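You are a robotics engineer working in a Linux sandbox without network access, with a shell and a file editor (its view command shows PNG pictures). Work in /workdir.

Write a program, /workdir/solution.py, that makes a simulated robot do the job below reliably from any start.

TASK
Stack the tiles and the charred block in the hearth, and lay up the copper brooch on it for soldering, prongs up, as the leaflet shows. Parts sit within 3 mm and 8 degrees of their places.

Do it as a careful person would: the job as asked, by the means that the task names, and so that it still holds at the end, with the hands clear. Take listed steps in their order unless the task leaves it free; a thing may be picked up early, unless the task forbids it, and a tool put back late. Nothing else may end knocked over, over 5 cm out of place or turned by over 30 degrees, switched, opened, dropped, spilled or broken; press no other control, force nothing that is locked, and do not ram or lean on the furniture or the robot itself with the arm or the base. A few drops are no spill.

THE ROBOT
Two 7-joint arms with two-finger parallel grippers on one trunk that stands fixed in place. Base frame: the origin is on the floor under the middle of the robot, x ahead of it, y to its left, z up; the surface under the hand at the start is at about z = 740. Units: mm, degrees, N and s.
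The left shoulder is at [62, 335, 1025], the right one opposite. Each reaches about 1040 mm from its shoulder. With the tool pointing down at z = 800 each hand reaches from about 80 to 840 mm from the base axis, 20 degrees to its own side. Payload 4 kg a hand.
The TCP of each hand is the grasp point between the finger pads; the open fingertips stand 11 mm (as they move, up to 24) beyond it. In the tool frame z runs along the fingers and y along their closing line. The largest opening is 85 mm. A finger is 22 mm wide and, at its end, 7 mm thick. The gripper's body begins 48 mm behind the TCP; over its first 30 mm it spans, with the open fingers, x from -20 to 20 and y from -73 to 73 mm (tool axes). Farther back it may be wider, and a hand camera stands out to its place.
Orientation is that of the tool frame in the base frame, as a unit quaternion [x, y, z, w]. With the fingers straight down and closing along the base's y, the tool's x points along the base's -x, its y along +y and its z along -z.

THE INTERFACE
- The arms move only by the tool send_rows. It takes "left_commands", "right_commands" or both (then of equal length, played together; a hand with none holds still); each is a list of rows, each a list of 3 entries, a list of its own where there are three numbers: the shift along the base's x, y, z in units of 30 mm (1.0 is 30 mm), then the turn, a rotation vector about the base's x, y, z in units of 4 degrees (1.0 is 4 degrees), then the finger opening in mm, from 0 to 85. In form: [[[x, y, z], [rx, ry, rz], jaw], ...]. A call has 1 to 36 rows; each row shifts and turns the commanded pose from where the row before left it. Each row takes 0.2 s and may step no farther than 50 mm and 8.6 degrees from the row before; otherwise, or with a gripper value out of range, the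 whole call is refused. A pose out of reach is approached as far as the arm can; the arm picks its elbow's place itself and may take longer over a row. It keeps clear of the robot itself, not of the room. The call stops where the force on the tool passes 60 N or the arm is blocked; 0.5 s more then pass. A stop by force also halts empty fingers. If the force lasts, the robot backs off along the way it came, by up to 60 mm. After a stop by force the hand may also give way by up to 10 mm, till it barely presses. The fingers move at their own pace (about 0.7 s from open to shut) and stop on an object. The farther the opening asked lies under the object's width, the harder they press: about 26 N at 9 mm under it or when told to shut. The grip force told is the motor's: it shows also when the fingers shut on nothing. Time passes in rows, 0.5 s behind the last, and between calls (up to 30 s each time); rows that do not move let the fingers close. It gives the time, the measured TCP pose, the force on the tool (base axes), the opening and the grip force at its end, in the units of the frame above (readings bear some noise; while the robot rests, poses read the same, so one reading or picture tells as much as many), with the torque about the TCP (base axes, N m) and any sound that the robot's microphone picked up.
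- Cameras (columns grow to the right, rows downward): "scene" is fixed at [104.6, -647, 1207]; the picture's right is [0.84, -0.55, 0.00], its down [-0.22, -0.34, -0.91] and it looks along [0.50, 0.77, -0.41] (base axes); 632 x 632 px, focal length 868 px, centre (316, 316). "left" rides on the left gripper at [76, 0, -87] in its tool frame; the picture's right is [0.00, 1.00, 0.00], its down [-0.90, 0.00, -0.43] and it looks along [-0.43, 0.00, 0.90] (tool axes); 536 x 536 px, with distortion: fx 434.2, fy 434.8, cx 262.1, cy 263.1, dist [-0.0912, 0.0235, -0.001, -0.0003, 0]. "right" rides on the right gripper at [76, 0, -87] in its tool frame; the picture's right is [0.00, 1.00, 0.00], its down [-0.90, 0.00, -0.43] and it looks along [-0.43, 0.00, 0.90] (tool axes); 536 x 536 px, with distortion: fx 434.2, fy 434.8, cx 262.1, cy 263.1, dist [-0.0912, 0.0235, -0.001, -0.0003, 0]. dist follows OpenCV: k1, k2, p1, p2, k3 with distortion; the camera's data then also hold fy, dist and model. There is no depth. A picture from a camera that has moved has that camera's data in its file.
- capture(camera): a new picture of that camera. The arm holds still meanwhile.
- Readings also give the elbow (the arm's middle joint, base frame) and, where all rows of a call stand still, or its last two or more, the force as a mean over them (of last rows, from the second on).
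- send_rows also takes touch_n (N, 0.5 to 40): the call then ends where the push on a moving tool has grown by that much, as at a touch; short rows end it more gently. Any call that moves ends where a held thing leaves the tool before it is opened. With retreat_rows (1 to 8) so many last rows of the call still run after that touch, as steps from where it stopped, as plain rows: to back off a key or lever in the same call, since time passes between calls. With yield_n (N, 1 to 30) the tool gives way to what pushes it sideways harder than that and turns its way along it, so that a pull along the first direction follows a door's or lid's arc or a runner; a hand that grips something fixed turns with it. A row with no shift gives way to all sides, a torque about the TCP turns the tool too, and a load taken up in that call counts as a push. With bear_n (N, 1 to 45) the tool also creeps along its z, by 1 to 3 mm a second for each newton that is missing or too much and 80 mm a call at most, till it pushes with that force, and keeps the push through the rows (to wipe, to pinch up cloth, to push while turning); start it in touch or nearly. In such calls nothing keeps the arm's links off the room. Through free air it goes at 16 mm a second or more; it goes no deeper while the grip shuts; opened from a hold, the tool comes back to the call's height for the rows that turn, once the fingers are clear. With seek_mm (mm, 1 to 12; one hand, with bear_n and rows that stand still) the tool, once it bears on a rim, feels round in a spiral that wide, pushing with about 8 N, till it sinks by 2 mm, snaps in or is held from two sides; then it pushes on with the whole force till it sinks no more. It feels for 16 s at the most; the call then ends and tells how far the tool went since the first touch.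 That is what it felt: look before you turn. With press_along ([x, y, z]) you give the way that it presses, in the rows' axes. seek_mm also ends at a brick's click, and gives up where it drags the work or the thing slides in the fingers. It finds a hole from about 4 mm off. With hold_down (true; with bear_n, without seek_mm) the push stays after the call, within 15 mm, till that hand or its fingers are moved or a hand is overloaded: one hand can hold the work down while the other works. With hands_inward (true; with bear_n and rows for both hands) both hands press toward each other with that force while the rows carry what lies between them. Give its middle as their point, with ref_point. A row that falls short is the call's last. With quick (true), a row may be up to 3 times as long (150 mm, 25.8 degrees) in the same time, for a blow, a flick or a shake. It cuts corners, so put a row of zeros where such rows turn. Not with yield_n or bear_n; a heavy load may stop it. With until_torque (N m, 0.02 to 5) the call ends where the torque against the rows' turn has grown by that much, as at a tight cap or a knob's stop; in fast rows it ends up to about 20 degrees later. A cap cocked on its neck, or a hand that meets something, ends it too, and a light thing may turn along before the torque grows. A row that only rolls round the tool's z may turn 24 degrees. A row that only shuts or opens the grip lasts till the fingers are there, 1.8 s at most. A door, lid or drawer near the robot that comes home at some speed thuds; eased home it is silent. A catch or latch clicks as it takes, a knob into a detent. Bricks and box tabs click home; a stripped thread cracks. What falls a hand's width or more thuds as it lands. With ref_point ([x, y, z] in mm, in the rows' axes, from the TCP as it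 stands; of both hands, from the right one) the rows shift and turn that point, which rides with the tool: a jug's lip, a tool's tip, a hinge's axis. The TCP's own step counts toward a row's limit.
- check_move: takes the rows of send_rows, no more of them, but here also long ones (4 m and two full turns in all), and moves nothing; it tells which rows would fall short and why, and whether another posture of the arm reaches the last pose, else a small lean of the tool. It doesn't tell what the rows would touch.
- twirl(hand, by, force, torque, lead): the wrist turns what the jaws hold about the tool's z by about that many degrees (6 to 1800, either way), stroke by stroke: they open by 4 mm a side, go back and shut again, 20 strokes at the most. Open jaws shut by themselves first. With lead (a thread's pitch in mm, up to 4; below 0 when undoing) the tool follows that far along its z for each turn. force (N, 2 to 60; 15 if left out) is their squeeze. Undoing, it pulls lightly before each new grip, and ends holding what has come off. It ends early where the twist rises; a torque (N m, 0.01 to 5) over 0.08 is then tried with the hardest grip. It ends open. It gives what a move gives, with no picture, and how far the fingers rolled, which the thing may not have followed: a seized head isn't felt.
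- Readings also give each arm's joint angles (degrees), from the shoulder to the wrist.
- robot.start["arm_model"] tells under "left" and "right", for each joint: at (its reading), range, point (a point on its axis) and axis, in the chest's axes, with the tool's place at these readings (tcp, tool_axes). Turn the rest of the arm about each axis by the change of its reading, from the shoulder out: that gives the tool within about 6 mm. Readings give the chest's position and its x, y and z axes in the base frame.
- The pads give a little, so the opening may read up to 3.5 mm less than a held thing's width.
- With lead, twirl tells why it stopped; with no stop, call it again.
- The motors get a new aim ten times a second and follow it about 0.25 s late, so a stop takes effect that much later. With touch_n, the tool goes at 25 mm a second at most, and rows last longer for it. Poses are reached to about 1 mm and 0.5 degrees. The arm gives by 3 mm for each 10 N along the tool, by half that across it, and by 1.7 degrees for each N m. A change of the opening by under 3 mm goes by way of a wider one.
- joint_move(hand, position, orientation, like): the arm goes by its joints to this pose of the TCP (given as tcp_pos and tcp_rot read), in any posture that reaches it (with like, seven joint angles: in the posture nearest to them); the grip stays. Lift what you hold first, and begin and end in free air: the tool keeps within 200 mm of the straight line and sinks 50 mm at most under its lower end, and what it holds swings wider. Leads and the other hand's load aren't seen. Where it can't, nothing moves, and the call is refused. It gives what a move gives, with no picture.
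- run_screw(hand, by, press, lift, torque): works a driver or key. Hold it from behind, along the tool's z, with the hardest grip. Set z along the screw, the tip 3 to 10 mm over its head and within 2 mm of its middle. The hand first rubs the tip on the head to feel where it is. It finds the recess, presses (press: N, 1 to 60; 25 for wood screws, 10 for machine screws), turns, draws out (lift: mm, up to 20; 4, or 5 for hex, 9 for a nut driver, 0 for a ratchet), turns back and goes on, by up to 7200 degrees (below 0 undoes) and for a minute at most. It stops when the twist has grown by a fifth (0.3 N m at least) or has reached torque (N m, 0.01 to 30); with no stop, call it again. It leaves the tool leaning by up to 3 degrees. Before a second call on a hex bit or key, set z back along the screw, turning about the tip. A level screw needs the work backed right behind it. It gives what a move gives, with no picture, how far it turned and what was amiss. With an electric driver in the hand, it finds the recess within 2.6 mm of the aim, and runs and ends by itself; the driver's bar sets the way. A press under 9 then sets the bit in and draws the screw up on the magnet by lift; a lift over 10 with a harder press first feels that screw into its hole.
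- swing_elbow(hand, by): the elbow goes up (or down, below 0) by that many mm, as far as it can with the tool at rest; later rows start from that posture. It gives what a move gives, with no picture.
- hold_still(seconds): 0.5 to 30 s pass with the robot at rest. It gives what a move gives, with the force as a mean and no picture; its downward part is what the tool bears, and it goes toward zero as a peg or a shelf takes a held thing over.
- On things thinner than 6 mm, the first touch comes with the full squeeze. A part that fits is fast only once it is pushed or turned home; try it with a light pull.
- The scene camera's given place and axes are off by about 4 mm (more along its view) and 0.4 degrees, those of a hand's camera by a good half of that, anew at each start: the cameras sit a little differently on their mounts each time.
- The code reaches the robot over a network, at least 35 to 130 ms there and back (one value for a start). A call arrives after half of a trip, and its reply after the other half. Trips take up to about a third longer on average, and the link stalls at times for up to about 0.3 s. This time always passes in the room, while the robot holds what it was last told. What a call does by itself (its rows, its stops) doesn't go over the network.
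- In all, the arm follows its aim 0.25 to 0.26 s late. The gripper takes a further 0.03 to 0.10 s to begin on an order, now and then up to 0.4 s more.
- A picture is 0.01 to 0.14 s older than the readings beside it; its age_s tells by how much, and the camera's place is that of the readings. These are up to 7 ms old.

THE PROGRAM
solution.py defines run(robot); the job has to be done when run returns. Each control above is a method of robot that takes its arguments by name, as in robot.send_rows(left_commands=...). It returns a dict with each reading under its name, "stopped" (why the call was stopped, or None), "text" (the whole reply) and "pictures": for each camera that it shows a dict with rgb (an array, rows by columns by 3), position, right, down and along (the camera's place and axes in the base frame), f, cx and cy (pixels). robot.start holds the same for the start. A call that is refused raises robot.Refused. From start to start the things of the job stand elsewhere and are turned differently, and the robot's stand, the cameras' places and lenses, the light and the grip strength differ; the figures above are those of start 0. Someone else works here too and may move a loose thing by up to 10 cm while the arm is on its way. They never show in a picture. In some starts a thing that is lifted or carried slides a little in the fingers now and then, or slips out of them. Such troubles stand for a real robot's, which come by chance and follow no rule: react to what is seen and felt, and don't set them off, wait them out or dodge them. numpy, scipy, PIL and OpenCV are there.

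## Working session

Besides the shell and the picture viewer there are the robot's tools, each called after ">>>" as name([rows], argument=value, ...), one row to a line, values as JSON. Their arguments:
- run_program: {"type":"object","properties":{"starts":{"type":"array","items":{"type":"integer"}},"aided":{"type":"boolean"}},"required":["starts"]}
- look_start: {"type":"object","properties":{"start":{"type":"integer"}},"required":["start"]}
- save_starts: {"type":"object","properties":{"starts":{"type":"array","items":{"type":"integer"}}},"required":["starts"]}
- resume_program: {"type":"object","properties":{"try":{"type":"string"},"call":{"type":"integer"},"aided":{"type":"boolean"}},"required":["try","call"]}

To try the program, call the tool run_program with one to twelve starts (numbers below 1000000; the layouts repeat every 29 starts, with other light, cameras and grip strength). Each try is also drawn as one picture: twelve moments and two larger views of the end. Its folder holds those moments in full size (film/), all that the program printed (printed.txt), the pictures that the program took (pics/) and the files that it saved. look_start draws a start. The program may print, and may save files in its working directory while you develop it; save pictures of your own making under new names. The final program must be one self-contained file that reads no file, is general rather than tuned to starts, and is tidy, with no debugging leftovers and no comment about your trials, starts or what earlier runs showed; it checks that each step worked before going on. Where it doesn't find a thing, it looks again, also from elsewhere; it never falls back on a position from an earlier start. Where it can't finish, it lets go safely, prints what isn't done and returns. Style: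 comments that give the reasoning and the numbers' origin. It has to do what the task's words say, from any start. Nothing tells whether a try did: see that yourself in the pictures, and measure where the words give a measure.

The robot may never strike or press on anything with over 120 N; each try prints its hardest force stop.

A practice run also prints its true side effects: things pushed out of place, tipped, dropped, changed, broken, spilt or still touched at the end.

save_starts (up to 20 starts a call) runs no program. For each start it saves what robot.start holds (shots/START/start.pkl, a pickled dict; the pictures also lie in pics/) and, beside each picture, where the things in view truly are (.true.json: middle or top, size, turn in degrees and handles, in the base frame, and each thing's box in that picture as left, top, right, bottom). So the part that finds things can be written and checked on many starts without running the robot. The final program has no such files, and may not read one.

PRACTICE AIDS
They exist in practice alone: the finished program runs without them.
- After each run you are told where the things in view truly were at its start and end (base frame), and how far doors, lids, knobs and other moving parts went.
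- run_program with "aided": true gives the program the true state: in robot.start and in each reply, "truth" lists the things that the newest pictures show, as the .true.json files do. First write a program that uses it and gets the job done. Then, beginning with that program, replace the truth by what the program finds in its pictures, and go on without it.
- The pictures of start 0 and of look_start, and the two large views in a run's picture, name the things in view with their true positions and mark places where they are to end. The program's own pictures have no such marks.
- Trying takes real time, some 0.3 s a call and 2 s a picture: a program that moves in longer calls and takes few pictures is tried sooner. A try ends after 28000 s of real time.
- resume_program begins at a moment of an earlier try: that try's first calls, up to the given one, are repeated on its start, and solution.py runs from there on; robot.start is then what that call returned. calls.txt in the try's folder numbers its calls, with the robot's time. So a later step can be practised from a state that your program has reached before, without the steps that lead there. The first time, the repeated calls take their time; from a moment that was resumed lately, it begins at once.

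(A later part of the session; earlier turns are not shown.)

```bash
cd /workdir; cat src/a_geometry.py src/b_vision.py
```

```text
"""Stack the tiles and the block in the hearth and lay up the copper brooch on the block.

The leaflet's order: two tiles into the hearth's pockets, the block across them, the back
plate onto the block's pins, four tubes into the round collars, four small prong settings
into the square ones, the large prong setting into the middle.

The hand cameras chart the table from above. Each part is then measured close up by fitting
the edges of its model to the picture. The collars leave only 0.5 mm of play, less than the
cameras' mounts are off, so the held part and its seat are measured in one and the same
picture, and the depth at which the part touches tells whether it went in.

Units are mm, degrees and N. A pose is a 4 x 4 matrix in the base frame; a part's origin is
the middle of its underside.
"""
import collections
import contextlib
import functools
import itertools

import cv2
import numpy as np
from numpy.linalg import inv, norm
from scipy.optimize import least_squares
from scipy.spatial.transform import Rotation

TABLE = 740.0  # given with the task


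class Trouble(Exception):
    """A step did not work; the text says what was seen or felt."""


# ---------------------------------------------------------------------------- poses

def pose(x=0.0, y=0.0, z=0.0, yaw=0.0, pitch=0.0, roll=0.0):
    T = np.eye(4)
    T[:3, :3] = Rotation.from_euler("ZYX", [yaw, pitch, roll], degrees=True).as_matrix()
    T[:3, 3] = x, y, z
    return T


def apply(T, points):
    return points @ T[:3, :3].T + T[:3, 3]


def shifted(T, x=0.0, y=0.0, z=0.0):
    """The pose moved along the base's axes."""
    T = T.copy()
    T[:3, 3] += x, y, z
    return T


def nudged(T, step):
    """The pose moved by a shift and a rotation vector, both in its own axes."""
    D = np.eye(4)
    D[:3, :3] = Rotation.from_rotvec(step[3:], degrees=True).as_matrix()
    D[:3, 3] = step[:3]
    return T @ D


def offset(A, B):
    """The step that nudges A into B."""
    D = inv(A) @ B
    return np.r_[D[:3, 3], Rotation.from_matrix(D[:3, :3]).as_rotvec(degrees=True)]


def heading(T):
    return np.degrees(np.arctan2(T[1, 0], T[0, 0]))


def tilt(T):
    return np.degrees(np.arccos(np.clip(T[2, 2], -1, 1)))


def apart(A, B):
    """The level distance between two poses."""
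    return norm(A[:2, 3] - B[:2, 3])


def wrapped(angle, period=360.0):
    return (angle + period / 2) % period - period / 2


DOWN = pose(pitch=180)  # fingers straight down, closing along y, the camera towards -x


# ---------------------------------------------------------------------------- models

class Solid:
    """An upright box or cylinder; hollow if it has a wall, a mere mark if it has no height."""

    def __init__(self, half, z, at=(0, 0), yaw=0, wall=0, circular=False):
        self.half, self.z, self.wall, self.circular = np.ones(2) * half, z, wall, circular
        self.frame = pose(*at, yaw=yaw)
        self.local = inv(self.frame)

    def holds(self, points, margin=0.02):
        p = apply(self.local, points)
        order = 2 if self.circular else np.inf
        inside = norm(p[:, :2] / (self.half + margin), order, axis=1) < 1
        if self.wall:
            inside &= norm(p[:, :2] / (self.half - self.wall - margin), order, axis=1) > 1
        return inside & (p[:, 2] > self.z[0]) & (p[:, 2] < self.z[1])

    def crossing(self, p, d, half):
        """Where the rays p + t d enter and leave the outline, as values of t."""
        p, d = p[:, :2] / half, d[:, :2] / half
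        if not self.circular:
            a, b = (-1 - p) / d, (1 - p) / d
            return np.minimum(a, b).max(1), np.maximum(a, b).min(1)
        a, b = (d * d).sum(1), (p * d).sum(1)
        root = np.sqrt(np.maximum(b * b - a * ((p * p).sum(1) - 1), 0))
        return (-b - root) / a, (-b + root) / a

    def hides(self, points, eye, skin=0.08):
        """Which points the solid hides; the skin lets points on its own surface be seen."""
        if self.z[0] == self.z[1]:
            return np.zeros(len(points), bool)
        p = apply(self.local, points)
        d = apply(self.local, eye) - p + 1e-7
        a, b = (self.z[0] + skin - p[:, 2]) / d[:, 2], (self.z[1] - skin - p[:, 2]) / d[:, 2]
        enter, leave = self.crossing(p, d, self.half - skin)
        enter = np.maximum(np.maximum(enter, np.minimum(a, b)), 0)
        leave = np.minimum(np.minimum(leave, np.maximum(a, b)), 1)
        if not self.wall:
            return enter < leave
        first, last = self.crossing(p, d, self.half - self.wall + skin)
        return (enter < leave) & ((enter < first) | (leave > last))

    def rims(self, step):
        """Points and tangents along the level edges."""
        found = []
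        for half in [self.half, self.half - self.wall][:2 if self.wall else 1]:
            if self.circular:
                a = spaced(0, 2 * np.pi, min(step / half[0], 1.0))
                xy, along = np.c_[np.cos(a), np.sin(a)], np.c_[-np.sin(a), np.cos(a)]
            else:
                u, v = (spaced(-1, 1, step / h) for h in half)
                xy = np.array([(k, s) for k in u for s in (-1, 1)]
                              + [(s, k) for k in v for s in (-1, 1)])
                along = np.repeat(np.eye(2), [2 * len(u), 2 * len(v)], axis=0)
            for z in {self.z[0] + 0.01, self.z[1] - 0.01} if self.z[0] < self.z[1] else self.z[:1]:
                found.append(np.c_[xy * half, np.full(len(xy), z), along, np.zeros(len(xy))])
        return self.placed(np.vstack(found))

    def uprights(self, step, eye):
        """Points and tangents along a box's corners, or a cylinder's sides as the eye sees them."""
        corners = np.array(list(itertools.product((-1, 1), repeat=2)))
        if self.circular:
            x, y, _ = apply(self.local, eye)
            a = np.arctan2(y, x) + np.array([-1, 1]) * np.arccos(
                min(1, self.half[0] / np.hypot(x, y + 1e-9)))
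            corners = np.c_[np.cos(a), np.sin(a)]
        found = [(*c * self.half, z, 0, 0, 1) for c in corners for z in spaced(*self.z, step)]
        return self.placed(np.reshape(found, (-1, 6)))

    def placed(self, edges):
        return np.c_[apply(self.frame, edges[:, :3]), edges[:, 3:] @ self.frame[:3, :3].T]


def spaced(low, high, step):
    """The middles of equal pieces, about one step long, between low and high."""
    count = int(np.ceil((high - low) / step))
    return low + (np.arange(count) + 0.5) * (high - low) / max(count, 1)


class Shape:
    """A kind of thing, made of solids whose edges are sampled each `step` mm.

    It looks the same after each turn by `period` about its z. `usual` is how well its edges
    agree with a picture of it: thin and dull ones show less.
    """

    def __init__(self, name, solids, step, period=180, usual=0.8):
        self.name, self.solids, self.step = name, solids, step
        self.period, self.usual = period, usual
        self.rims = np.vstack([self.exposed(s, s.rims(step)) for s in solids])
        self.half, self.height = abs(self.rims[:, :2]).max(0), self.rims[:, 2].max()
        self.hull = Solid(self.half + 0.5, (self.rims[:, 2].min() - 0.5, self.height + 0.5))

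    def exposed(self, solid, edges):
        """Drops the edges that lie within another solid, or flush in its face."""
        for other in self.solids:
            if other is not solid:
                edges = edges[~other.holds(edges[:, :3])]
        return edges

    def hides(self, points, eye):
        hidden = self.hull.hides(points, eye)
        if hidden.any():
            hidden[hidden] = np.any([s.hides(points[hidden], eye) for s in self.solids], axis=0)
        return hidden

    def edges(self, eye):
        """Points and tangents (n x 6) of the edges that face the eye."""
        edges = np.vstack([self.rims] + [s.uprights(self.step, eye) for s in self.solids])
        return edges[~self.hides(edges[:, :3], eye)]


# All sizes below were measured in close pictures of the things.
HEARTH_FLOOR, PLATE_FLOOR = 4.0, 2.0
MARK = (PLATE_FLOOR + 0.1,) * 2  # of a hole in the plate only the upper edge shows
POCKETS, PINS = (-33.0, 33.0), (-16.0, 16.0)
# The eight outer seats lie on a 31 mm ring, each turned outward: round, square, round, ...
RING = [pose(yaw=22.5 + 45 * k) @ pose(31.0) for k in range(8)]


def hearth_solids():
    solids = [Solid((95.8, 67.8), (0, HEARTH_FLOOR))]
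    solids += [Solid((29.5, 54.5), (HEARTH_FLOOR, 8), (x, 0), wall=3) for x in POCKETS]
    for end in (-1, 1):
        solids.append(Solid((1.75, 33.7), (HEARTH_FLOOR, 26.3), (83.15 * end, 0)))
        for side in (-1, 1):
            solids.append(Solid((5.45, 1.75), (HEARTH_FLOOR, 26.3), (75.95 * end, 31.95 * side)))
            solids.append(Solid(3.7, (5.4, 5.4), (84.2 * end, 56.1 * side), circular=True))
    return solids


def plate_solids():
    solids = [Solid(26, (0, PLATE_FLOOR), circular=True),
              Solid(10.6, (PLATE_FLOOR, 10), wall=1.1), Solid(6.9, MARK)]
    for k, seat in enumerate(RING):
        at = seat[:2, 3]
        solids += [Solid(10.2, (0, PLATE_FLOOR), at, circular=True),
                   Solid(3.77, MARK, at, circular=True),
                   Solid(7.5, (PLATE_FLOOR, 6), at, heading(seat), wall=1.0) if k % 2 else
                   Solid(8.1, (PLATE_FLOOR, 5.8), at, wall=1.2, circular=True)]
    return solids


def prong_solids(half, bands, top):
    """Two square bands, joined by a prong in each corner."""
    corners = itertools.product((1 - half, half - 1), repeat=2)
    return ([Solid(half, band, wall=0.92) for band in bands]
            + [Solid(0.95, (0, top), corner, circular=True) for corner in corners])


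HEARTH = Shape("hearth", hearth_solids(), 3.0, usual=0.65)
TILE = Shape("tile", [Solid((49.8, 24.7), (0, 14.8))], 2.0)
BLOCK = Shape("block", [Solid((79.8, 28.7), (0, 23))]
              + [Solid(1.45, (23, 29.5), (x, 0), circular=True) for x in PINS], 2.0)
PIN_HOLES = Shape("pin holes", [Solid(2.25, MARK, (x, 0), circular=True) for x in PINS], 0.4)
PLATE = Shape("back plate", plate_solids() + PIN_HOLES.solids, 2.0)
TUBE = Shape("tube setting", [Solid(6.2, (0, 14), wall=1.0, circular=True)], 1.0, 15, 0.85)
SMALL = Shape("small prong setting", prong_solids(6, [(0, 5.1), (9.2, 12.3)], 16.6), 1.0, 90, 0.6)
LARGE = Shape("large prong setting", prong_solids(9, [(0, 8), (14, 18.8)], 26), 1.3, 90, 0.65)
SETTINGS = (TUBE, SMALL, LARGE)
# The wide open fingers' rubber faces and backing plates, in the tool frame.
PADS = Shape("pads", [Solid((10.9, half), (-26.8, 9.5), (0, side * y)) for side in (-1, 1)
                      for y, half in ((43.3, 0.8), (46.5, 2.4))], 1.5, usual=0.65)


def fingertip(width):
    """How far the fingertips stand beyond the TCP: they swing on 57 mm links (felt by touch)."""
    return np.sqrt(57.15 ** 2 - (width / 2 - 5) ** 2) - 32.6


def finger_solids(width):
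    """Both fingers in the tool frame: the pad, the link behind it, and the knuckle above."""
    tip, solids = fingertip(width), []
    for half_x, thick, start, end in ((11, 7, 0, 40), (9, 14.5, 7, 42),
                                      (18, max(32, 60 - width / 2), 42, tip + 48)):
        solids += [Solid((half_x, thick / 2), (tip - end, tip - start),
                         (0, side * (width + thick) / 2)) for side in (-1, 1)]
    return solids


class Thing:
    """Something on the table. A setting seen only from afar has no shape yet."""

    def __init__(self, shape, T, measured=False, propped=False):
        self.shape, self.T, self.measured = shape, T, measured
        self.propped = propped  # it has dropped onto other things
        self.seat = None        # once in place: its pose on what bears it


# ---------------------------------------------------------------------------- pictures

def camera_pose(picture):
    T = np.eye(4)
    axes = np.c_[picture["right"], picture["down"], picture["along"]]
    T[:3, :3], T[:3, 3] = Rotation.from_matrix(axes).as_matrix(), picture["position"]
    return T


def sample(image, uv):
    uv = uv.astype(np.float32)
    return cv2.remap(image, uv[..., 0], uv[..., 1], cv2.INTER_LINEAR,
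                     borderMode=cv2.BORDER_REPLICATE)


def root(weight, floor):
    """Scales a pose's misfit to units of its error, which the models' own faults keep over a floor."""
    return np.linalg.cholesky(inv(inv(weight + 1e-6 * np.eye(6)) + np.diag(np.square(floor)))).T


class View:
    """One picture, with the camera's pose and the fingers that stand in it."""

    def __init__(self, picture, T, fingers, blur=0.7):
        self.picture, self.T, self.fingers, self.blur = picture, T, fingers, blur
        self.rgb = picture["rgb"].astype(np.float32)
        self.focal = np.array([picture["f"], picture.get("fy", picture["f"])])
        self.centre = np.array([picture["cx"], picture["cy"]])
        self.dist = picture.get("dist", (0,) * 5)
        # The square root evens out the grain between dark and bright places.
        self.smooth = cv2.GaussianBlur(np.sqrt(self.rgb + 4), (0, 0), blur)
        gx, gy = (cv2.Sobel(self.smooth, -1, *d, scale=1 / 8) for d in ((1, 0), (0, 1)))
        xx, xy, yy = (gx * gx).sum(2), (gx * gy).sum(2), (gy * gy).sum(2)
        # Edge direction as a doubled angle, so that dark-to-bright equals bright-to-dark.
        # Its length nears 1 where an edge stands well out of the picture's usual texture.
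        self.slant = np.dstack([xx - yy, 2 * xy]) / (xx + yy + 4 * np.median(xx + yy))[..., None]

    def blurred(self):
        """The same view with broad edges, which a rougher guess still meets."""
        return View(self.picture, self.T, self.fingers, blur=2.0)

    def changes(self, before, point):
        """How much each pixel differs from an earlier view of the point from the same place."""
        level = point + 80 * np.array([(1, 1, 0), (1, -1, 0), (-1, -1, 0), (-1, 1, 0)])
        warp = cv2.getPerspectiveTransform(*(np.float32(v.project(level)) for v in (before, self)))
        ratio = np.log(self.smooth / cv2.warpPerspective(
            before.smooth, warp, self.rgb.shape[1::-1], borderMode=cv2.BORDER_REPLICATE))
        return norm(ratio - np.median(ratio, axis=(0, 1)), axis=2)

    def project(self, points):
        q = apply(inv(self.T), points)
        xy = np.clip(q[..., :2] / np.maximum(q[..., 2:], 1), -1.2, 1.2)  # the lens model's range
        x, y = xy[..., 0], xy[..., 1]
        r = x * x + y * y
        k1, k2, p1, p2, k3 = self.dist
        gain = 1 + r * (k1 + r * (k2 + r * k3))
        return np.stack([x * gain + 2 * p1 * x * y + p2 * (r + 2 * x * x),
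                         y * gain + 2 * p2 * x * y + p1 * (r + 2 * y * y)],
                        axis=-1) * self.focal + self.centre

    def shows(self, points, others=(), fingers=True):
        """Which points lie in the picture, and behind neither a finger nor one of the others."""
        uv = self.project(points)
        seen = ((uv > 3) & (uv < np.array(self.rgb.shape[1::-1]) - 4)).all(1)
        for thing in [self.fingers] * fingers + list(others):
            local = inv(thing.T)
            seen[seen] = ~thing.shape.hides(apply(local, points[seen]), apply(local, self.T[:3, 3]))
        return seen

    def edges(self, shape, T, others):
        """The shape's edge points in view (in its own axes), their pixels and normals."""
        edges = shape.edges(apply(inv(T), self.T[:3, 3]))
        edges = edges[self.shows(apply(T, edges[:, :3]), others, shape is not PADS)]
        uv = self.project(apply(T, edges[:, :3]))
        along = self.project(apply(T, edges[:, :3] + 0.05 * edges[:, 3:])) - uv
        return edges[:, :3], uv, along[:, ::-1] * (-1, 1) / (norm(along, axis=1)[:, None] + 1e-9)

    def agreement(self, uv, normals):
        """1 if the picture has edges at these pixels that run as the normals say; 0 by chance."""
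        doubled = np.c_[normals[:, 0] ** 2 - normals[:, 1] ** 2, 2 * normals.prod(1)]
        return (sample(self.slant, uv) * doubled).sum(-1).mean(-1)

    def scan(self, shape, poses, reach, others=(), axes=np.eye(3)[:2], pull=0.0):
        """Slides each pose by up to `reach` along two axes; gives (score, pose), the best first.

        Each mm costs `pull`, so that a shadow's edge does not win over the expected one.
        """
        found = []
        for T in poses:
            points, uv, normals = self.edges(shape, T, others)
            if len(points) < 20:
                continue
            few = slice(None, None, 1 + len(points) // 400)
            points, uv, normals = apply(T, points[few]), uv[few], normals[few]
            slope = np.stack([self.project(points + axis) - uv for axis in axes])
            width = 1.5 * self.blur / norm(slope, axis=2).mean(1)  # of an edge's ridge, in mm
            best = np.zeros(2)
            for counts, stride in ((np.ceil(reach / width), width), ((2, 2), width / 3)):
                grid = best + stride * np.array(list(itertools.product(
                    *(np.arange(-count, count + 1) for count in counts))))
                scores = self.agreement(uv + np.tensordot(grid, slope, 1), normals) / shape.usual
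                scores -= pull * norm(grid, axis=1)
                best = grid[scores.argmax()]
            found.append((scores.max(), shifted(T, *best @ axes)))
        return sorted(found, key=lambda f: -f[0])

    def nearest_edges(self, uv, normals, window):
        """How far along each normal the picture's edge lies (to a part of a pixel), how strong."""
        k = np.arange(-window - 1, window + 1.01, 0.5)
        line = uv[:, None] + normals[:, None] * k[:, None]
        aside = (normals[:, ::-1] * (-1, 1))[:, None]
        profile = sum(sample(self.smooth, line + j * aside) for j in (-1, 0, 1)) / 3
        slope = norm(profile[:, 2:] - profile[:, :-2], axis=2)
        before, here, after, k = slope[:, :-2], slope[:, 1:-1], slope[:, 2:], k[2:-2]
        peaks = here * ((here > before) & (here >= after)) * np.exp(-1.4 * (k / window) ** 2)
        best = np.arange(len(uv)), peaks.argmax(1)
        bend = np.minimum(before[best] - 2 * here[best] + after[best], -1e-6)
        found = peaks[best] > 0
        return found * (k[best[1]] + (before[best] - after[best]) / bend / 4), found * here[best]

    def fit(self, shape, T, spread, others=(), prior=None):
        """Pulls the model's edges onto the picture's.

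        `spread` is how far the pose may lie from `prior` (else from T), as a step in its own
        axes. Gives the score, the pose, and the weight (6 x 6) that the picture lends to it.
        """
        prior, stiffness = T if prior is None else prior, np.diag(1 / np.square(spread))
        for window in np.round(self.blur * np.array([7, 6, 4, 4])) / 2:
            points, uv, normals = self.edges(shape, T, others)
            if len(points) < 20:
                return 0.0, T, np.zeros((6, 6))
            miss, strength = self.nearest_edges(uv, normals, window)
            J = np.stack([((self.project(apply(nudged(T, d), points)) - uv) * normals).sum(1) / 0.01
                          for d in 0.01 * np.eye(6)], axis=1)
            trust = np.minimum(strength / (np.median(strength) + 1e-6), 1.5)
            step = np.zeros(6)
            for _ in range(5):
                # Neighbouring points err alike, so each counts as good to 1 px only.
                weights = trust / (1 + (4 * (J @ step - miss) / window) ** 2)
                weight = J.T @ (J * weights[:, None])
                step = np.linalg.solve(weight + stiffness,
                                       J.T @ (weights * miss) + stiffness @ offset(T, prior))
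            T = nudged(T, step)
        uv = self.project(apply(T, points))
        return float(self.agreement(uv[None], normals)[0]) / shape.usual, T, weight
```

```bash
cd /workdir; cat src/c_chart.py src/d_arm.py
```

```text
# ---------------------------------------------------------------------------- the chart

CELL = 2.0
CORNER = np.array([290.0, -560.0])  # the chart covers all of the table that the arms reach
GRID = np.dstack(np.meshgrid(np.arange(CORNER[0], 1060, CELL), np.arange(CORNER[1], 800, CELL),
                             indexing="ij"))


def grown(mask, by):
    """The mask or heights widened by so many mm; narrowed if that is below 0."""
    disc = cv2.getStructuringElement(cv2.MORPH_ELLIPSE, (2 * round(abs(by) / CELL) + 1,) * 2)
    return (cv2.dilate if by > 0 else cv2.erode)(mask.astype(np.float32), disc).astype(mask.dtype)


def blobs(mask):
    """The connected pieces of a mask, the largest first."""
    count, labels, stats, _ = cv2.connectedComponentsWithStats(mask.astype(np.uint8))
    order = sorted(range(1, count), key=lambda k: -stats[k, cv2.CC_STAT_AREA])
    return (labels == k for k in order)


def behind(pale):
    """All that lies in or behind a large pale area, bridging the 130 mm wide prints on it."""
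    card = np.zeros(pale.shape, np.uint8)
    for piece in blobs(grown(grown(pale, -2), 6)):
        if piece.sum() * CELL ** 2 < 2500:
            break
        card[grown(piece, -4)] = 1
    card = cv2.morphologyEx(card, cv2.MORPH_CLOSE, np.ones((1, int(130 / CELL)), np.uint8))
    return np.cumsum(card, axis=0) > 0


def footprint(shape, T, grid, margin=0.0):
    """Which of these level places the shape covers."""
    xy = abs((grid - T[:2, 3]) @ T[:2, :2])
    if shape in (PLATE, TUBE):
        return norm(xy, axis=-1) < shape.half[0] + margin
    return (xy < shape.half + margin).all(-1)


def colours(view, others):
    """What one view shows in the chart's cells: a mask for each colour, and the cells it sees."""
    # At half a tile's height, the things' sides smear out as much one way as the other.
    points = np.dstack([GRID, np.full(GRID.shape[:2], TABLE + 7)])
    seen = grown(view.shows(points.reshape(-1, 3), others).reshape(GRID.shape[:2]), -4)
    r, g, b = np.moveaxis(sample(np.log(cv2.GaussianBlur(view.rgb, (0, 0), 0.8) + 6),
                                 view.project(points)), 2, 0)
    # The table fills most of the near half. Colours relative to it are free of the camera's
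    # cast: redness is 0.03 on card and walls, 0.04 on char, 0.06 on steel, over 0.2 on copper.
    table = seen & (GRID[..., 0] < 740)
    red, yellow, light = (c - np.median(c[table]) for c in (r - g, g - b, g))
    gold = yellow > np.maximum(red, 0) + 0.22
    copper = (red > 0.16) & ~gold
    tint = cv2.GaussianBlur(np.minimum(red, 0.06), (0, 0), 1.5)
    grey = (tint > 0.017) & ~copper & ~gold
    card = behind(seen & ~copper & ~gold & (light > 0.2) & (light + 15 * tint > 0.7))
    return seen, {"card": card, "copper": copper, "gold": gold, "steel": grey,
                  "char": grey & (light < -0.45), "other": copper | (red < -0.08)}


def best_match(image, shape):
    """Where the shape's footprint best fits the image: (score, pose); 1 is a perfect fit."""
    size = int(norm(shape.half) / CELL) + 6
    patch = np.dstack(np.mgrid[-size:size + 1, -size:size + 1]) * CELL
    best = (0.0, None)
    for yaw in [0] if shape is PLATE else range(0, 180, 5):
        inside, wide = (footprint(shape, pose(yaw=yaw), patch, margin) for margin in (0, 8))
        rim = wide & ~inside
        score = cv2.filter2D(image, -1, inside / inside.sum() - 0.7 * rim / rim.sum(),
                             borderType=cv2.BORDER_CONSTANT)
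        cell = np.unravel_index(score.argmax(), score.shape)
        if score[cell] > best[0]:
            best = score[cell], pose(*GRID[cell], TABLE, yaw)
    return best


def chart(views, wanted, known):
    """Looks for the wanted large things and for settings, leaving out the known things.

    Gives what it found, the heights of all else that stands on the table, and the y of the wall
    at the table's left end (else of the chart's end).
    """
    seen, masks = zip(*(colours(view, known) for view in views))

    def vote(name, voters):
        ayes = sum(voter & mask[name] for voter, mask in zip(voters, masks))
        return (ayes / np.maximum(sum(voters), 1)).astype(np.float32)

    # A leaflet hides different ground in each view; only its foot is the same in all.
    leaflet = behind(vote("card", seen) > 0.65)
    bare = [s & ~grown(mask["card"] | leaflet, 4) for s, mask in zip(seen, masks)]
    share = {name: vote(name, bare) for name in masks[0]}
    for thing in known:
        for image in share.values():
            image[footprint(thing.shape, thing.T, GRID, 4)] = 0
    colour = {HEARTH: "steel", BLOCK: "char", TILE: "copper", PLATE: "copper"}
    found, wanted = [], list(wanted)
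    while wanted:  # the best match first, since a tile half fits the plate and the plate a tile
        score, T, shape = max((best_match(share[colour[shape]], shape) + (shape,)
                               for shape in set(wanted)), key=lambda match: match[0])
        if score < 0.45:
            break
        wanted.remove(shape)
        found.append(Thing(shape, T))
        for image in share.values():
            image[footprint(shape, T, GRID, 8)] = 0
    for piece in blobs(share["copper"] > 0.5):
        cells = GRID[piece]
        if len(cells) * CELL ** 2 < 50:
            break
        sides = cv2.minAreaRect(cells.astype(np.float32))[1]
        if min(sides) < 32 and max(sides) < 50:  # the large setting, smeared; a jar is wider
            found.append(Thing(None, pose(*cells.mean(0), TABLE)))
            share["other"][grown(piece, 6)] = 0
    # Leaflets rise by 1.6 mm for each mm behind their foot; gold parts are flat; jars are 55 mm.
    heights = 1.6 * CELL * np.cumsum(grown(leaflet, 4), axis=0)
    heights = np.maximum(heights, 12.0 * (share["gold"] > 0.5))
    heights = np.maximum(heights, 55.0 * grown(grown(share["other"] > 0.5, -4), 12))
    # The wall has the card's tint from its foot outward: in over half of each column's cells,
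    # against under a tenth on the table.
    counted = (sum(seen) > 0) & ~leaflet
    for thing in known + found:
        counted &= ~footprint(thing.shape or LARGE, thing.T, GRID, 8)
    tinted = (vote("steel", seen) * counted).sum(0) / np.maximum(counted.sum(0), 1)
    wall = GRID[0, ::-1, 1][np.cumsum(tinted[::-1] - 0.3).argmax()]
    return found, heights.astype(np.float32), wall


def relief(ground, things):
    """Heights over the table: the ground with these things on it."""
    heights = ground.copy()
    corners = np.array(list(itertools.product((-1, 1), (-1, 1), (0, 1))))
    boxes = [apply(thing.T @ s.frame, corners * (*s.half, s.z[1] - s.z[0]) + (0, 0, s.z[0]))
             for thing in things for s in (thing.shape or LARGE).solids]
    for box in sorted(boxes, key=lambda box: box[:, 2].max()):
        cells = np.round((box[:, 1::-1] - CORNER[::-1]) / CELL).astype(np.int32)
        cv2.fillConvexPoly(heights, cv2.convexHull(cells), float(box[:, 2].max() - TABLE))
    return np.maximum(heights, ground)


def clearance(points, heights):
    """How high the lowest of the points stands over what lies under it."""
    i, j = np.clip(np.round((points[:, :2] - CORNER) / CELL).astype(int),
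                   0, np.array(heights.shape) - 1).T
    return (points[:, 2] - TABLE - heights[i, j]).min()


# ---------------------------------------------------------------------------- one arm

WRIST = 309.5   # from the wrist's middle to the TCP, by the arm model
REACH = 722.0   # shoulder to wrist: 735 fully stretched, less a reserve for corrections
OPEN = 85.0


def swing_and_spin(T):
    """Splits a tool pose's turn into its lean from straight down and its spin about itself."""
    axis = np.cross((0, 0, -1), T[:3, 2])
    swing = axis / (norm(axis) + 1e-9) * np.degrees(np.arccos(np.clip(-T[2, 2], -1, 1)))
    return swing, heading(nudged(np.eye(4), np.r_[0, 0, 0, -swing]) @ T @ DOWN)


@functools.lru_cache(None)
def hand_points(width):
    """Points on the hand's outline in the tool frame: palm, body, camera, plug, wrist."""
    solids = finger_solids(width) + [
        Solid((20, max(65, width / 2 + 31)), (-84, -48)), Solid(40, (-200, -78), circular=True),
        Solid((36, 18), (-120, -72), (68, 0)), Solid((10, 20), (-120, -65), (-40, 0)),
        Solid((40, 48), (-168, -138), (40, 0)), Solid(48, (-WRIST, -200), circular=True)]
    far = np.array([1e3, 0, 0])
    return np.vstack([edges for s in solids for edges in (s.rims(6), s.uprights(6, far))])[:, :3]


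class Arm:
    """Moves one arm by absolute poses, and takes its camera's pictures."""

    def __init__(self, robot, name):
        self.robot, self.name, self.side = robot, name, 1 if name == "left" else -1
        self.reading, self.jaw = robot.start, OPEN
        self.shoulder = np.array([62.0, 335.0 * self.side, 1025.0])
        self.mounts = [inv(self.read_pose()) @ camera_pose(robot.start["pictures"][name])]
        self.mount = self.mounts[0]  # the camera in the tool frame, as the pictures give it
        self.askew = np.zeros(6)     # how the camera really sits, as a step from that
        self.bias = np.eye(4)        # from the tool's reading to its pose
        self.wall = np.inf           # the y that the hand must stay short of
        self.held = None             # the part in the fingers
        self.grip = None             # its pose in the tool frame
        self.opened = OPEN           # the opening with which it was picked

    def read_pose(self):
        T = np.eye(4)
        T[:3, :3] = Rotation.from_quat(self.reading[self.name + "_tcp_rot"]).as_matrix()
        T[:3, 3] = self.reading[self.name + "_tcp_pos"]
        return T

    @property
    def tool(self):
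        return self.read_pose() @ self.bias

    @property
    def width(self):
        return float(np.clip(self.reading[self.name + "_width"], 0, OPEN))

    def holds(self):
        """Whether the part is still there: else the fingers have shut by 9 mm more."""
        return bool(self.held) and self.width > self.jaw + 4

    def look(self):
        picture = self.robot.capture(camera=self.name)["pictures"][self.name]
        camera = camera_pose(picture)
        # The tool's reading wanders by up to 1 mm with the posture, the camera's given pose does
        # not. So the first pictures fix the mount, and then each picture corrects the reading.
        if len(self.mounts) < 5:
            self.mounts.append(inv(self.read_pose()) @ camera)
            first = self.mounts[0]
            self.mount = nudged(first, np.mean([offset(first, m) for m in self.mounts], axis=0))
        self.bias = inv(self.read_pose()) @ camera @ inv(self.mount)
        fingers = Thing(Shape("fingers", finger_solids(self.width), 30), self.tool)
        return View(picture, nudged(camera, self.askew), fingers)

    def stretch(self, T):
        """The line from the shoulder to the wrist."""
        return T[:3, 3] - WRIST * T[:3, 2] - self.shoulder

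    def twist(self, T):
        """About how far the last joint stands from its inner stop (0), in -30..330."""
        across = np.cross(self.stretch(T), T[:3, 2])
        return (self.side * np.degrees(np.arctan2(-across @ T[:3, 0], across @ T[:3, 1]))
                + 30) % 360 - 30

    def reaches(self, T, lift=0):
        """Whether the arm is long enough, with room in the last joint and in the wrist's bend.

        It must also get to `lift` mm above the pose, where it needs less of a reserve.
        """
        line = self.stretch(T)
        return (260 < norm(line[:2]) and norm(line) < REACH and norm(line + (0, 0, lift)) < REACH + 8
                and line @ T[:3, 2] > np.cos(np.radians(112)) * norm(line)
                and 25 < self.twist(T) < 300 and self.beyond(T) == 0)

    def beyond(self, T):
        """By how much the hand comes nearer to the wall than 25 mm."""
        return max(0, (hand_points(OPEN) @ T[1, :3]).max() + T[1, 3] + 25 - self.wall)

    def between(self, A, B, step):
        """Poses from A (left out) to B, spinning the way round that the last joint allows."""
        (swing_a, spin_a), (swing_b, spin_b) = swing_and_spin(A), swing_and_spin(B)
        spin = self.side * (self.twist(B) - self.twist(A))
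        spin += wrapped(spin_b - spin_a - spin)
        turn = abs(spin) + norm(swing_b - swing_a)
        count = int(max(1, np.ceil(norm(B[:3, 3] - A[:3, 3]) / step), np.ceil(turn / 8)))
        return [nudged(pose(*A[:3, 3] + k * (B[:3, 3] - A[:3, 3])),
                       np.r_[0, 0, 0, swing_a + k * (swing_b - swing_a)])
                @ pose(yaw=spin_a + k * spin) @ DOWN for k in np.arange(1, count + 1) / count]

    def rows(self, poses, step):
        path = [self.tool]
        for T in poses:
            path += self.between(path[-1], T, step)
        return [[list((B[:3, 3] - A[:3, 3]) / 30),
                 list(Rotation.from_matrix(B[:3, :3] @ A[:3, :3].T).as_rotvec(degrees=True) / 4),
                 self.jaw] for A, B in zip(path, path[1:])]

    def send(self, rows, **options):
        """Plays the rows; tells why they were cut short, if they were."""
        # The elbow swings out as the hand spins, so it is looked after each 64 degrees.
        count = 8 if 4 * sum(norm(row[1]) for row in rows) > 64 else 36
        for first in range(0, len(rows), count):
            self.reading = self.robot.send_rows(
                **{self.name + "_commands": rows[first:first + count]}, **options)
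            if self.reading["stopped"]:
                return self.reading["stopped"]
            if not options:
                self.raise_elbow()
        return None

    def raise_elbow(self):
        """Keeps the elbow over the arm's own line, since a wall may stand beside the table."""
        out = self.side * (self.reading[self.name + "_elbow"][1] - self.shoulder[1])
        if out > max(0, self.side * self.stretch(self.tool)[1]) + 70:
            note('elbow', self.name, self.reading[self.name + "_elbow"])
            with contextlib.suppress(self.robot.Refused):
                self.reading = self.robot.swing_elbow(hand=self.name, by=150)
            note('elbow now', self.reading[self.name + "_elbow"], self.reading[self.name + "_joint angles"])

    def move(self, *poses, step=45, **options):
        return self.send(self.rows(poses, step), **options)

    def set_jaw(self, opening):
        self.jaw = float(np.clip(opening, 0, OPEN))
        self.send([[[0, 0, 0], [0, 0, 0], self.jaw]] * 2)
```

```bash
cd /workdir; sed -n 1,400p src/e_job.py
```

```text
# ---------------------------------------------------------------------------- holds and seats

Fitting = collections.namedtuple("Fitting", [
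    "parent", "seats",  # what the part goes onto, and its poses on that
    "width",            # across the fingers, which close along the part's y
    "tips",             # how high over the part's underside the fingertips clear the seat's rim
    "gap",              # the room for each finger to open in, at the seat
    "lean",             # how far the hand may lean there and still have enough of the part
    "rim",              # how high above the seat the part catches if it misses
    "play"])            # how far it may be off and still go in

# A way to pick a part: its frame is turned about its z, the hold is the tool's pose in that frame.
Way = collections.namedtuple("Way", "cost arm turn hold skew")


def turned(seats, turns=(0, 180)):
    return [seat @ pose(yaw=turn) for seat in seats for turn in turns]


# On the ring the fingers close along the radius, where the neighbours leave room; on the plate
# they take the middle collar across the pins' line.
RING_SEATS = [shifted(seat, z=PLATE_FLOOR) for seat in turned(RING, (90,))]
FITTINGS = {
    TILE: Fitting(HEARTH, turned(pose(x, 0, HEARTH_FLOOR, 90) for x in POCKETS),
                  width=49.6, tips=7.0, gap=3.0, lean=15, rim=4.0, play=1.2),
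    BLOCK: Fitting(HEARTH, turned([pose(z=HEARTH_FLOOR + 15)]),
                   width=57.6, tips=8.0, gap=6.0, lean=20, rim=7.5, play=1.0),
    PLATE: Fitting(BLOCK, turned([pose(z=23)]),
                   width=21.2, tips=3.8, gap=1.7, lean=15, rim=8.0, play=0.8),
    TUBE: Fitting(PLATE, turned(RING_SEATS[0::2]),
                  width=12.5, tips=6.7, gap=2.2, lean=15, rim=4.0, play=0.6),
    SMALL: Fitting(PLATE, turned(RING_SEATS[1::2]),
                   width=12.0, tips=6.7, gap=2.2, lean=20, rim=4.0, play=0.6),
    LARGE: Fitting(PLATE, turned([pose(z=PLATE_FLOOR)], range(0, 360, 90)),
                   width=18.0, tips=12.0, gap=2.0, lean=20, rim=8.0, play=0.6),
}
STEPS = [TILE] * 2 + [BLOCK, PLATE] + [TUBE] * 4 + [SMALL] * 4 + [LARGE]  # the leaflet's order
PAD = 11.0  # half a finger's width
# Scores are near 1 for a thing that is there and under 0.35 by chance. Between the fingers or
# before other copper, a part shows fewer of its edges.
CLEAR, DIM = 0.6, 0.45


def grasp(shape, pitch=0.0):
    """The hold on an upright part, leaning by `pitch` about the closing line."""
    fitting = FITTINGS[shape]
    # A leaning pad's lower corner must clear the seat's rim; else just the table or the plate.
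    corner = fitting.tips if abs(pitch) <= fitting.lean else 1.8 + PLATE_FLOOR * (shape is PLATE)
    height = max(fitting.tips, corner + PAD * abs(np.sin(np.radians(pitch))))
    return pose(z=height, pitch=pitch) @ DOWN @ pose(z=-fingertip(fitting.width))


def opening(shape, skew=0.0):
    """The opening with which the fingers go down beside a loose part."""
    fitting, angle = FITTINGS[shape], np.radians(abs(skew))
    room = fitting.gap if shape is PLATE else 4.5
    return fitting.width / np.cos(angle) + 2 * PAD * np.tan(angle) + 2 * room


def upward(T):
    """That axis of the pose which points up the most."""
    axis = T[:3, abs(T[2, :3]).argmax()]
    return axis * np.sign(axis[2])


def settled(shape, T, level):
    """How a part that is let go in this pose comes to rest on a level face."""
    swing = np.cross(upward(T), (0, 0, 1))
    T = T.copy()
    T[:3, :3] = Rotation.from_rotvec(swing / np.sinc(np.arcsin(norm(swing)) / np.pi)).apply(
        T[:3, :3].T).T
    return shifted(T, z=level - apply(T, shape.rims[:, :3])[:, 2].min())


def sliding(T):
    """The spread, in its own axes, of a thing that can only slide and turn on a level face."""
    vertical = abs(T[2, :3]) > 0.7
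    return np.r_[np.where(vertical, 0.15, 3), np.where(vertical, 5, 0.1)]


FREE = np.repeat((4.0, 5.0), 3)  # the spread of a thing that leans on others


def fallen(thing):
    return thing.shape in SETTINGS and tilt(thing.T) > 30


def standing_poses(shape):
    return [pose(yaw=turn) for turn in ([0] if shape is TUBE else np.arange(0, 90, 7.5))]


def fallen_poses(shape):
    """A setting on its side or on its head, over the point under its middle."""
    lying = pose(z=shape.half[0], pitch=90) @ pose(z=-shape.height / 2)
    poses = [pose(yaw=turn) @ lying for turn in np.arange(0, 180 if shape is TUBE else 360, 7.5)]
    if shape is not TUBE:
        poses += [T @ pose(z=shape.height, pitch=180) for T in standing_poses(shape)]
    return poses


def middle(thing):
    return apply(thing.T, np.array([0, 0, (thing.shape or SMALL).height / 2]))


# ---------------------------------------------------------------------------- the job

class Job:
    def __init__(self, robot):
        self.arms = [Arm(robot, "left"), Arm(robot, "right")]
        self.refused = robot.Refused
        self.busy = None   # the arm that is out over the table
        self.loose = []    # the parts that are not yet in place
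        self.stack = []    # the hearth and the parts that are in place
        self.ground = np.zeros(GRID.shape[:2], np.float32)  # the heights of all else
        self.table = TABLE
        self.surveys = 0
        self.overview = None  # the arm, its pose and its view of the hearth after the last step

    def placed(self, shape):
        return [thing for thing in self.stack if thing.shape is shape]

    def undone(self):
        """The leaflet's steps that are still to do."""
        steps = list(STEPS)
        for thing in self.stack[1:]:
            steps.remove(thing.shape)
        return steps

    def others(self, *but):
        """The known things that may stand in a camera's way."""
        return [thing for thing in self.stack + self.loose if thing.measured and thing not in but]

    def heights(self, margin, but=None, trim=0):
        """The heights of all but one thing, widened by a margin; the ground's first trimmed."""
        things = [thing for thing in self.stack + self.loose if thing is not but]
        return grown(relief(grown(self.ground, -trim), things), margin)

    # ------------------------------------------------------------------ moving about

    def travel(self, arm, goal):
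        """Takes the hand to the goal, over all that stands on the way."""
        if self.busy not in (None, arm):
            self.park(self.busy)
        self.busy = arm
        points = np.vstack([hand_points(round(arm.width)), hand_points(round(arm.jaw))])
        if arm.held:
            points = np.vstack([points, apply(arm.grip, arm.held.shape.rims[:, :3])])
        # Any loose thing may have been moved, so the way leads over the tallest (31 mm) anywhere.
        heights = np.maximum(self.heights(16, arm.held), 28)
        path = [arm.tool] + arm.between(arm.tool, goal, 25)
        path = [shifted(T, y=-arm.beyond(T)) for T in path[:-1]] + [goal]
        lifts = np.array([max(0, 9 - clearance(apply(T, points), heights)) for T in path])
        steps = np.arange(len(path))
        lifts = (lifts - 18 * abs(steps[:, None] - steps)).max(1)  # ramps, not steps
        stopped = arm.move(*(shifted(T, z=lift) for T, lift in zip(path, lifts)),
                           step=32 if arm.held else 45)
        if not stopped and lifts[-1] > 0.5:
            stopped = arm.move(goal, step=5, touch_n=3)
        if stopped:
            note('STOP', arm.tool[:3, 3], goal[:3, 3], arm.width, arm.reading[arm.name + '_contact_force'])
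            raise Trouble(f"the {arm.name} hand was {stopped.split(';')[0]}")
        if norm(offset(arm.tool, goal)) > 10:
            note('SHORT', arm.tool[:3, 3], goal[:3, 3], offset(arm.tool, goal), arm.reading[arm.name + "_joint angles"])
            raise Trouble(f"the {arm.name} arm fell short of its goal")

    def park(self, arm):
        self.travel(arm, pose(380, 330 * arm.side, TABLE + 340, 60 * arm.side) @ DOWN)
        self.busy = None

    def viewpoints(self, arm, point, distance, pitches=(0, -10, -20, 45, 55)):
        """Tool poses whose camera looks at the point; as a rule 20 to 45 degrees off the vertical."""
        heights, found = self.heights(16), []
        for pitch, yaw in itertools.product(pitches, range(0, 360, 15)):
            turn = pose(yaw=yaw, pitch=pitch) @ DOWN
            camera = turn @ arm.mount
            T = shifted(turn, *point - distance * camera[:3, 2] - camera[:3, 3])
            if arm.reaches(T) and clearance(apply(T, hand_points(OPEN)), heights) > 20:
                found.append(T)
        return found

    def effort(self, arm, T):
        """A rough cost of going there, in mm of travel."""
        return (apart(arm.tool, T) + abs(arm.twist(T) - arm.twist(arm.tool))
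                + 3 * tilt(T @ DOWN) + 300 * (self.busy not in (None, arm)))

    def look_from(self, arm, T):
        arm.jaw = OPEN
        self.travel(arm, T)
        return arm.look()

    def look_at(self, point, distance, unlike=()):
        """A picture of the point from the handiest side, or from another than in these views."""
        def cost(arm, T):
            along = (T @ arm.mount)[:3, 2]
            return self.effort(arm, T) - 1500 * min(
                [0.6] + [norm(along - view.T[:3, 2]) for view in unlike])

        choices = [(arm, T) for arm in self.arms for T in self.viewpoints(arm, point, distance)]
        return self.look_from(*min(choices, key=lambda choice: cost(*choice))) if choices else None

    # ------------------------------------------------------------------ finding things

    def survey(self):
        """Charts the table from 320 mm above it, over the leaflet's top; each time from elsewhere."""
        strays = self.strays() if self.overview else []
        views, aside = [], (0, 45, -30)[self.surveys % 3]
        self.surveys += 1
        for arm in sorted(self.arms, key=lambda arm: arm is not self.busy):
            for x, y, yaw in ((430, 110, 5), (600, 110, 10), (600, 330, 35), (430, 330, 35)):
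                views.append(self.look_from(arm, pose(x, (y + aside) * arm.side, TABLE + 320,
                                                      (yaw + aside / 6) * arm.side) @ DOWN))
        self.busy = None  # both hands now stand high and apart
        wanted = [shape for shape in self.undone()[len(strays):] if shape not in SETTINGS]
        found, self.ground, wall = chart(views, wanted + [HEARTH] * (not self.stack),
                                         self.stack + strays)
        self.arms[0].wall = max(wall, 480)  # the hand has just been that far
        note('wall', wall)
        self.stack += [thing for thing in found if thing.shape is HEARTH]
        self.loose = [thing for thing in found if thing.shape is not HEARTH]
        for thing in self.loose:
            thing.T[2, 3] = self.table
        self.loose += strays
        note('survey', [((t.shape.name[:5] if t.shape else '?'), *t.T[:2, 3].round().astype(int).tolist()) for t in found])

    def strays(self):
        """The part that is in work, if it has dropped onto the hearth: the view has changed there."""
        arm, T, before = self.overview
        view, shape, hearth = self.look_from(arm, T), self.undone()[0], self.stack[0].T
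        levels = relief(np.zeros_like(self.ground), self.stack)
        points = np.dstack([GRID, self.table + levels + shape.height / 2])
        change = sample(view.changes(before, self.stack[-1].T[:3, 3]), view.project(points))
        changed = grown(grown(change > 0.1, 4), -4).astype(np.float32)
        changed *= footprint(HEARTH, hearth, GRID, 2 * norm(shape.half) + 8)
        note('strays', view, None, None, 0)
        while True:
            score, T = best_match(changed, shape)
            note('stray', score, None if T is None else np.r_[T[:2, 3], heading(T)])
            if score < 0.35:
                return []
            under = footprint(shape, T, GRID, 3)
            if (under & footprint(HEARTH, hearth, GRID)).any():
                T[2, 3] = self.table + np.median(levels[under])
                return [Thing(shape, T, measured=shape in SETTINGS, propped=True)]
            changed[under] = 0  # a change on the table, which the chart will show

    def look_around(self, arm, point):
        """Pictures of the point from as different sides as the arm can reach."""
        poses, views = [], []
        for distance in (290, 200, 270, 190):
            choices = self.viewpoints(arm, point, distance)
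            if choices:
                poses.append(max(choices, key=lambda T: min(
                    (norm(T[:3, :3] - U[:3, :3]) for U in poses), default=-self.effort(arm, T))))
                views.append(self.look_from(arm, poses[-1]))
        return views

    def calibrate(self):
        """Finds the hearth's exact pose together with how each camera really sits."""
        hearth = self.stack[0]
        self.arms[0].askew = self.arms[1].askew = np.zeros(6)
        taken = [(k, view, view.T) for k in (1, 0)
                 for view in self.look_around(self.arms[k], hearth.T[:3, 3])]
        x = np.r_[np.zeros(12), hearth.T[:3, 3], heading(hearth.T)]

        def camera(x, k, given):
            return nudged(given, x[6 * k:6 * k + 6])

        def misfit(x):
            # The task gives the mounts' errors: about 2.5 mm and 0.25 degrees.
            return np.concatenate(
                [scale @ offset(seen, inv(camera(x, k, given))
                                @ (view.fingers.T if shape is PADS else pose(*x[12:])))
                 for k, view, given, shape, seen, scale in sightings]
                + [x[:12] / np.tile(np.repeat((2.5, 0.25), 3), 2), [x[14] - TABLE]])

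        # The pads fix the near range, where the grasps take place. They come first, since the
        # hearth's many parallel edges are easily taken for one another.
        for shapes in ([PADS], [PADS, HEARTH], [PADS, HEARTH]):
            sightings = []
            for (k, view, given), shape in itertools.product(taken, shapes):
                view.T = camera(x, k, given)
                if shape is PADS:
                    guesses = [view.fingers.T @ pose(z=z) for z in range(-8, 9)]
                    best = view.scan(PADS, guesses, 6, axes=view.fingers.T[:3, :2].T)
                    spread, floor = (3, 3, 3, 0.2, 0.2, 0.2), (0.5, 0.2, 0.8, 2, 2, 1)
                else:
                    guesses = [pose(*x[12:]) @ pose(yaw=turn) for turn in np.arange(-4, 4.1, 0.8)]
                    best = view.scan(HEARTH, guesses, 10)
                    spread, floor = (4, 4, 4, 1, 1, 2), (0.2, 0.2, 0.4, 0.2, 0.2, 0.05)
                score, T, weight = view.fit(shape, best[0][1], spread) if best else (0, 0, 0)
                note('calib', view, shape, T, score)
                if score > CLEAR:
                    sightings.append((k, view, given, shape, inv(view.T) @ T, root(weight, floor)))
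            x = least_squares(misfit, x, loss="soft_l1", f_scale=2.0).x
            note('calibrated', x, 'rms', np.sqrt(np.mean(misfit(x) ** 2)).round(2))
        if sum(sighting[3] is HEARTH for sighting in sightings) < 3:
            self.stack = []
            raise Trouble("the hearth could not be measured")
        self.arms[0].askew, self.arms[1].askew = x[:6], x[6:12]
        hearth.T, hearth.measured, self.table = pose(*x[12:]), True, x[14]

    def tumbled(self, view, thing):
        """Fits of a large part that may lean on other things, as (score, pose)."""
        shape, others, rough = thing.shape, self.others(thing), view.blurred()
        heights, guesses = self.heights(0, thing), []
        turns = range(0, 45 if shape is PLATE else 20, 4)
        pitches = range(-30, 31, 10) if shape is PLATE else range(-14, 15, 7)
        for turn, pitch, roll in itertools.product(turns, pitches, range(-30, 31, 10)):
            for T in turned([thing.T], {-turn, turn}):
                T = T @ pose(pitch=pitch, roll=roll)
                guesses.append(shifted(T, z=-clearance(apply(T, shape.rims[:, :3]), heights)))
        best = [rough.fit(shape, T, FREE, others)[1]
                for _, T in rough.scan(shape, guesses, 16, others)[:12]]
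        return [view.fit(shape, T, FREE, others)[:2] for T in best]

    def identify(self, view, thing):
        """Tells a charted thing's kind and exact pose from a close picture, if it can."""
        others = self.others(thing)

        def matches(shape, poses):
            # The chart is good to about a tenth of a thing's length.
            reach, origin = max(8, shape.half[0] / 4.5), pose(*thing.T[:2, 3], self.table, heading(thing.T))
            best = view.scan(shape, [origin @ T for T in poses], reach, others)[:2]
            return [(*view.fit(shape, T, sliding(T), others)[:2], shape, False) for _, T in best]

        if thing.shape:
            turns = range(0, 90, 2) if thing.shape is PLATE else np.arange(-9, 9.1, 0.75)
            found = matches(thing.shape, [pose(yaw=turn) for turn in turns])
            if all(match[0] < 0.85 for match in found):
                # With three more freedoms any fit scores a little higher.
                found += [(score - 0.05, T, thing.shape, True) for score, T in self.tumbled(view, thing)]
        else:
            found = [match for shape in SETTINGS for match in matches(shape, standing_poses(shape))]
            if all(match[0] < 0.95 for match in found):
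                found += [match for shape in SETTINGS for match in matches(shape, fallen_poses(shape))]
        score, T, shape, propped = max(found, key=lambda match: match[0], default=(0,) * 4)
        note('identify', view, shape, T, score, [(f[2].name[:3], round(f[0], 2)) for f in found][::2], 'TILT %.0f' % tilt(T) if shape and tilt(T) > 1 else '', 'PROPPED' * propped)
        if score < CLEAR:
            return False
        if shape is PLATE and not propped:  # only its two holes tell one quarter turn from the next
            holes = view.scan(PIN_HOLES, turned([T], (0, 90)), 0.4, [Thing(PLATE, T)])
            note('holes', [round(float(h[0]), 2) for h in holes])
            if not holes or holes[0][0] < CLEAR:
                return False
            T = T @ pose(yaw=offset(T, holes[0][1])[5])
        thing.shape, thing.T, thing.measured, thing.propped = shape, T, True, propped
        return True

    def inspect(self, thing):
        """Takes close looks at a charted thing, and at the settings that show beside it."""
        views = []
        while not thing.measured and len(views) < 2 + thing.propped:
            view = self.look_at(middle(thing), 160 if thing.shape in (None, PLATE) else 230, views)
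            if not view:
                break
            views.append(view)
            self.identify(view, thing)
        if thing.propped and not thing.measured:
            raise Trouble(f"the dropped {thing.shape.name} could not be measured")
        if not thing.measured:  # whatever it is, it stays in the way
            self.loose.remove(thing)
            self.ground = relief(self.ground, [thing])
            return
        for other in [other for other in self.loose if other.shape is None]:
            around = other.T[:3, 3] + 25 * np.r_[np.eye(3), -np.eye(3)[:2]]
            if thing.shape not in SETTINGS and footprint(thing.shape, thing.T, other.T[:2, 3], 5):
                self.loose.remove(other)  # the chart took an end of this part for a setting
            elif (norm(other.T[:3, 3] - view.T[:3, 3]) < 210
                  and view.shows(around, self.others()).all()):
                self.identify(view, other)

    def find(self, shape):
        """The loose parts of this kind, the nearest to the hearth first; inspects as it goes."""
        offered = []
        while True:
            left = [thing for thing in self.loose if thing not in offered
                    and (thing.shape is shape or (thing.shape is None and shape in SETTINGS))]
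            if not left:
                return
            thing = min(left, key=lambda t: (not t.propped, not t.measured, apart(t.T, self.stack[0].T)))
            if thing.measured:
                offered.append(thing)
                yield thing
            else:
                self.inspect(thing)

    def remeasure(self, view, thing, reach, spread, turns=(0,), least=DIM):
        """Fits a known thing anew; tells whether it is still about there."""
        others, score, T = self.others(thing), 0, thing.T
        guesses = [nudged(thing.T, np.r_[0, 0, 0, turn * thing.T[2, :3]]) for turn in turns]
        for _, T in view.scan(thing.shape, guesses, reach, others, pull=0.03)[:1]:
            score, T, _ = view.fit(thing.shape, T, spread, others, prior=thing.T)
        note('remeasure', view, thing.shape, T, score, offset(thing.T, T))
        if score > least:
            thing.T = T
        return score > least

    # ------------------------------------------------------------------ planning
```

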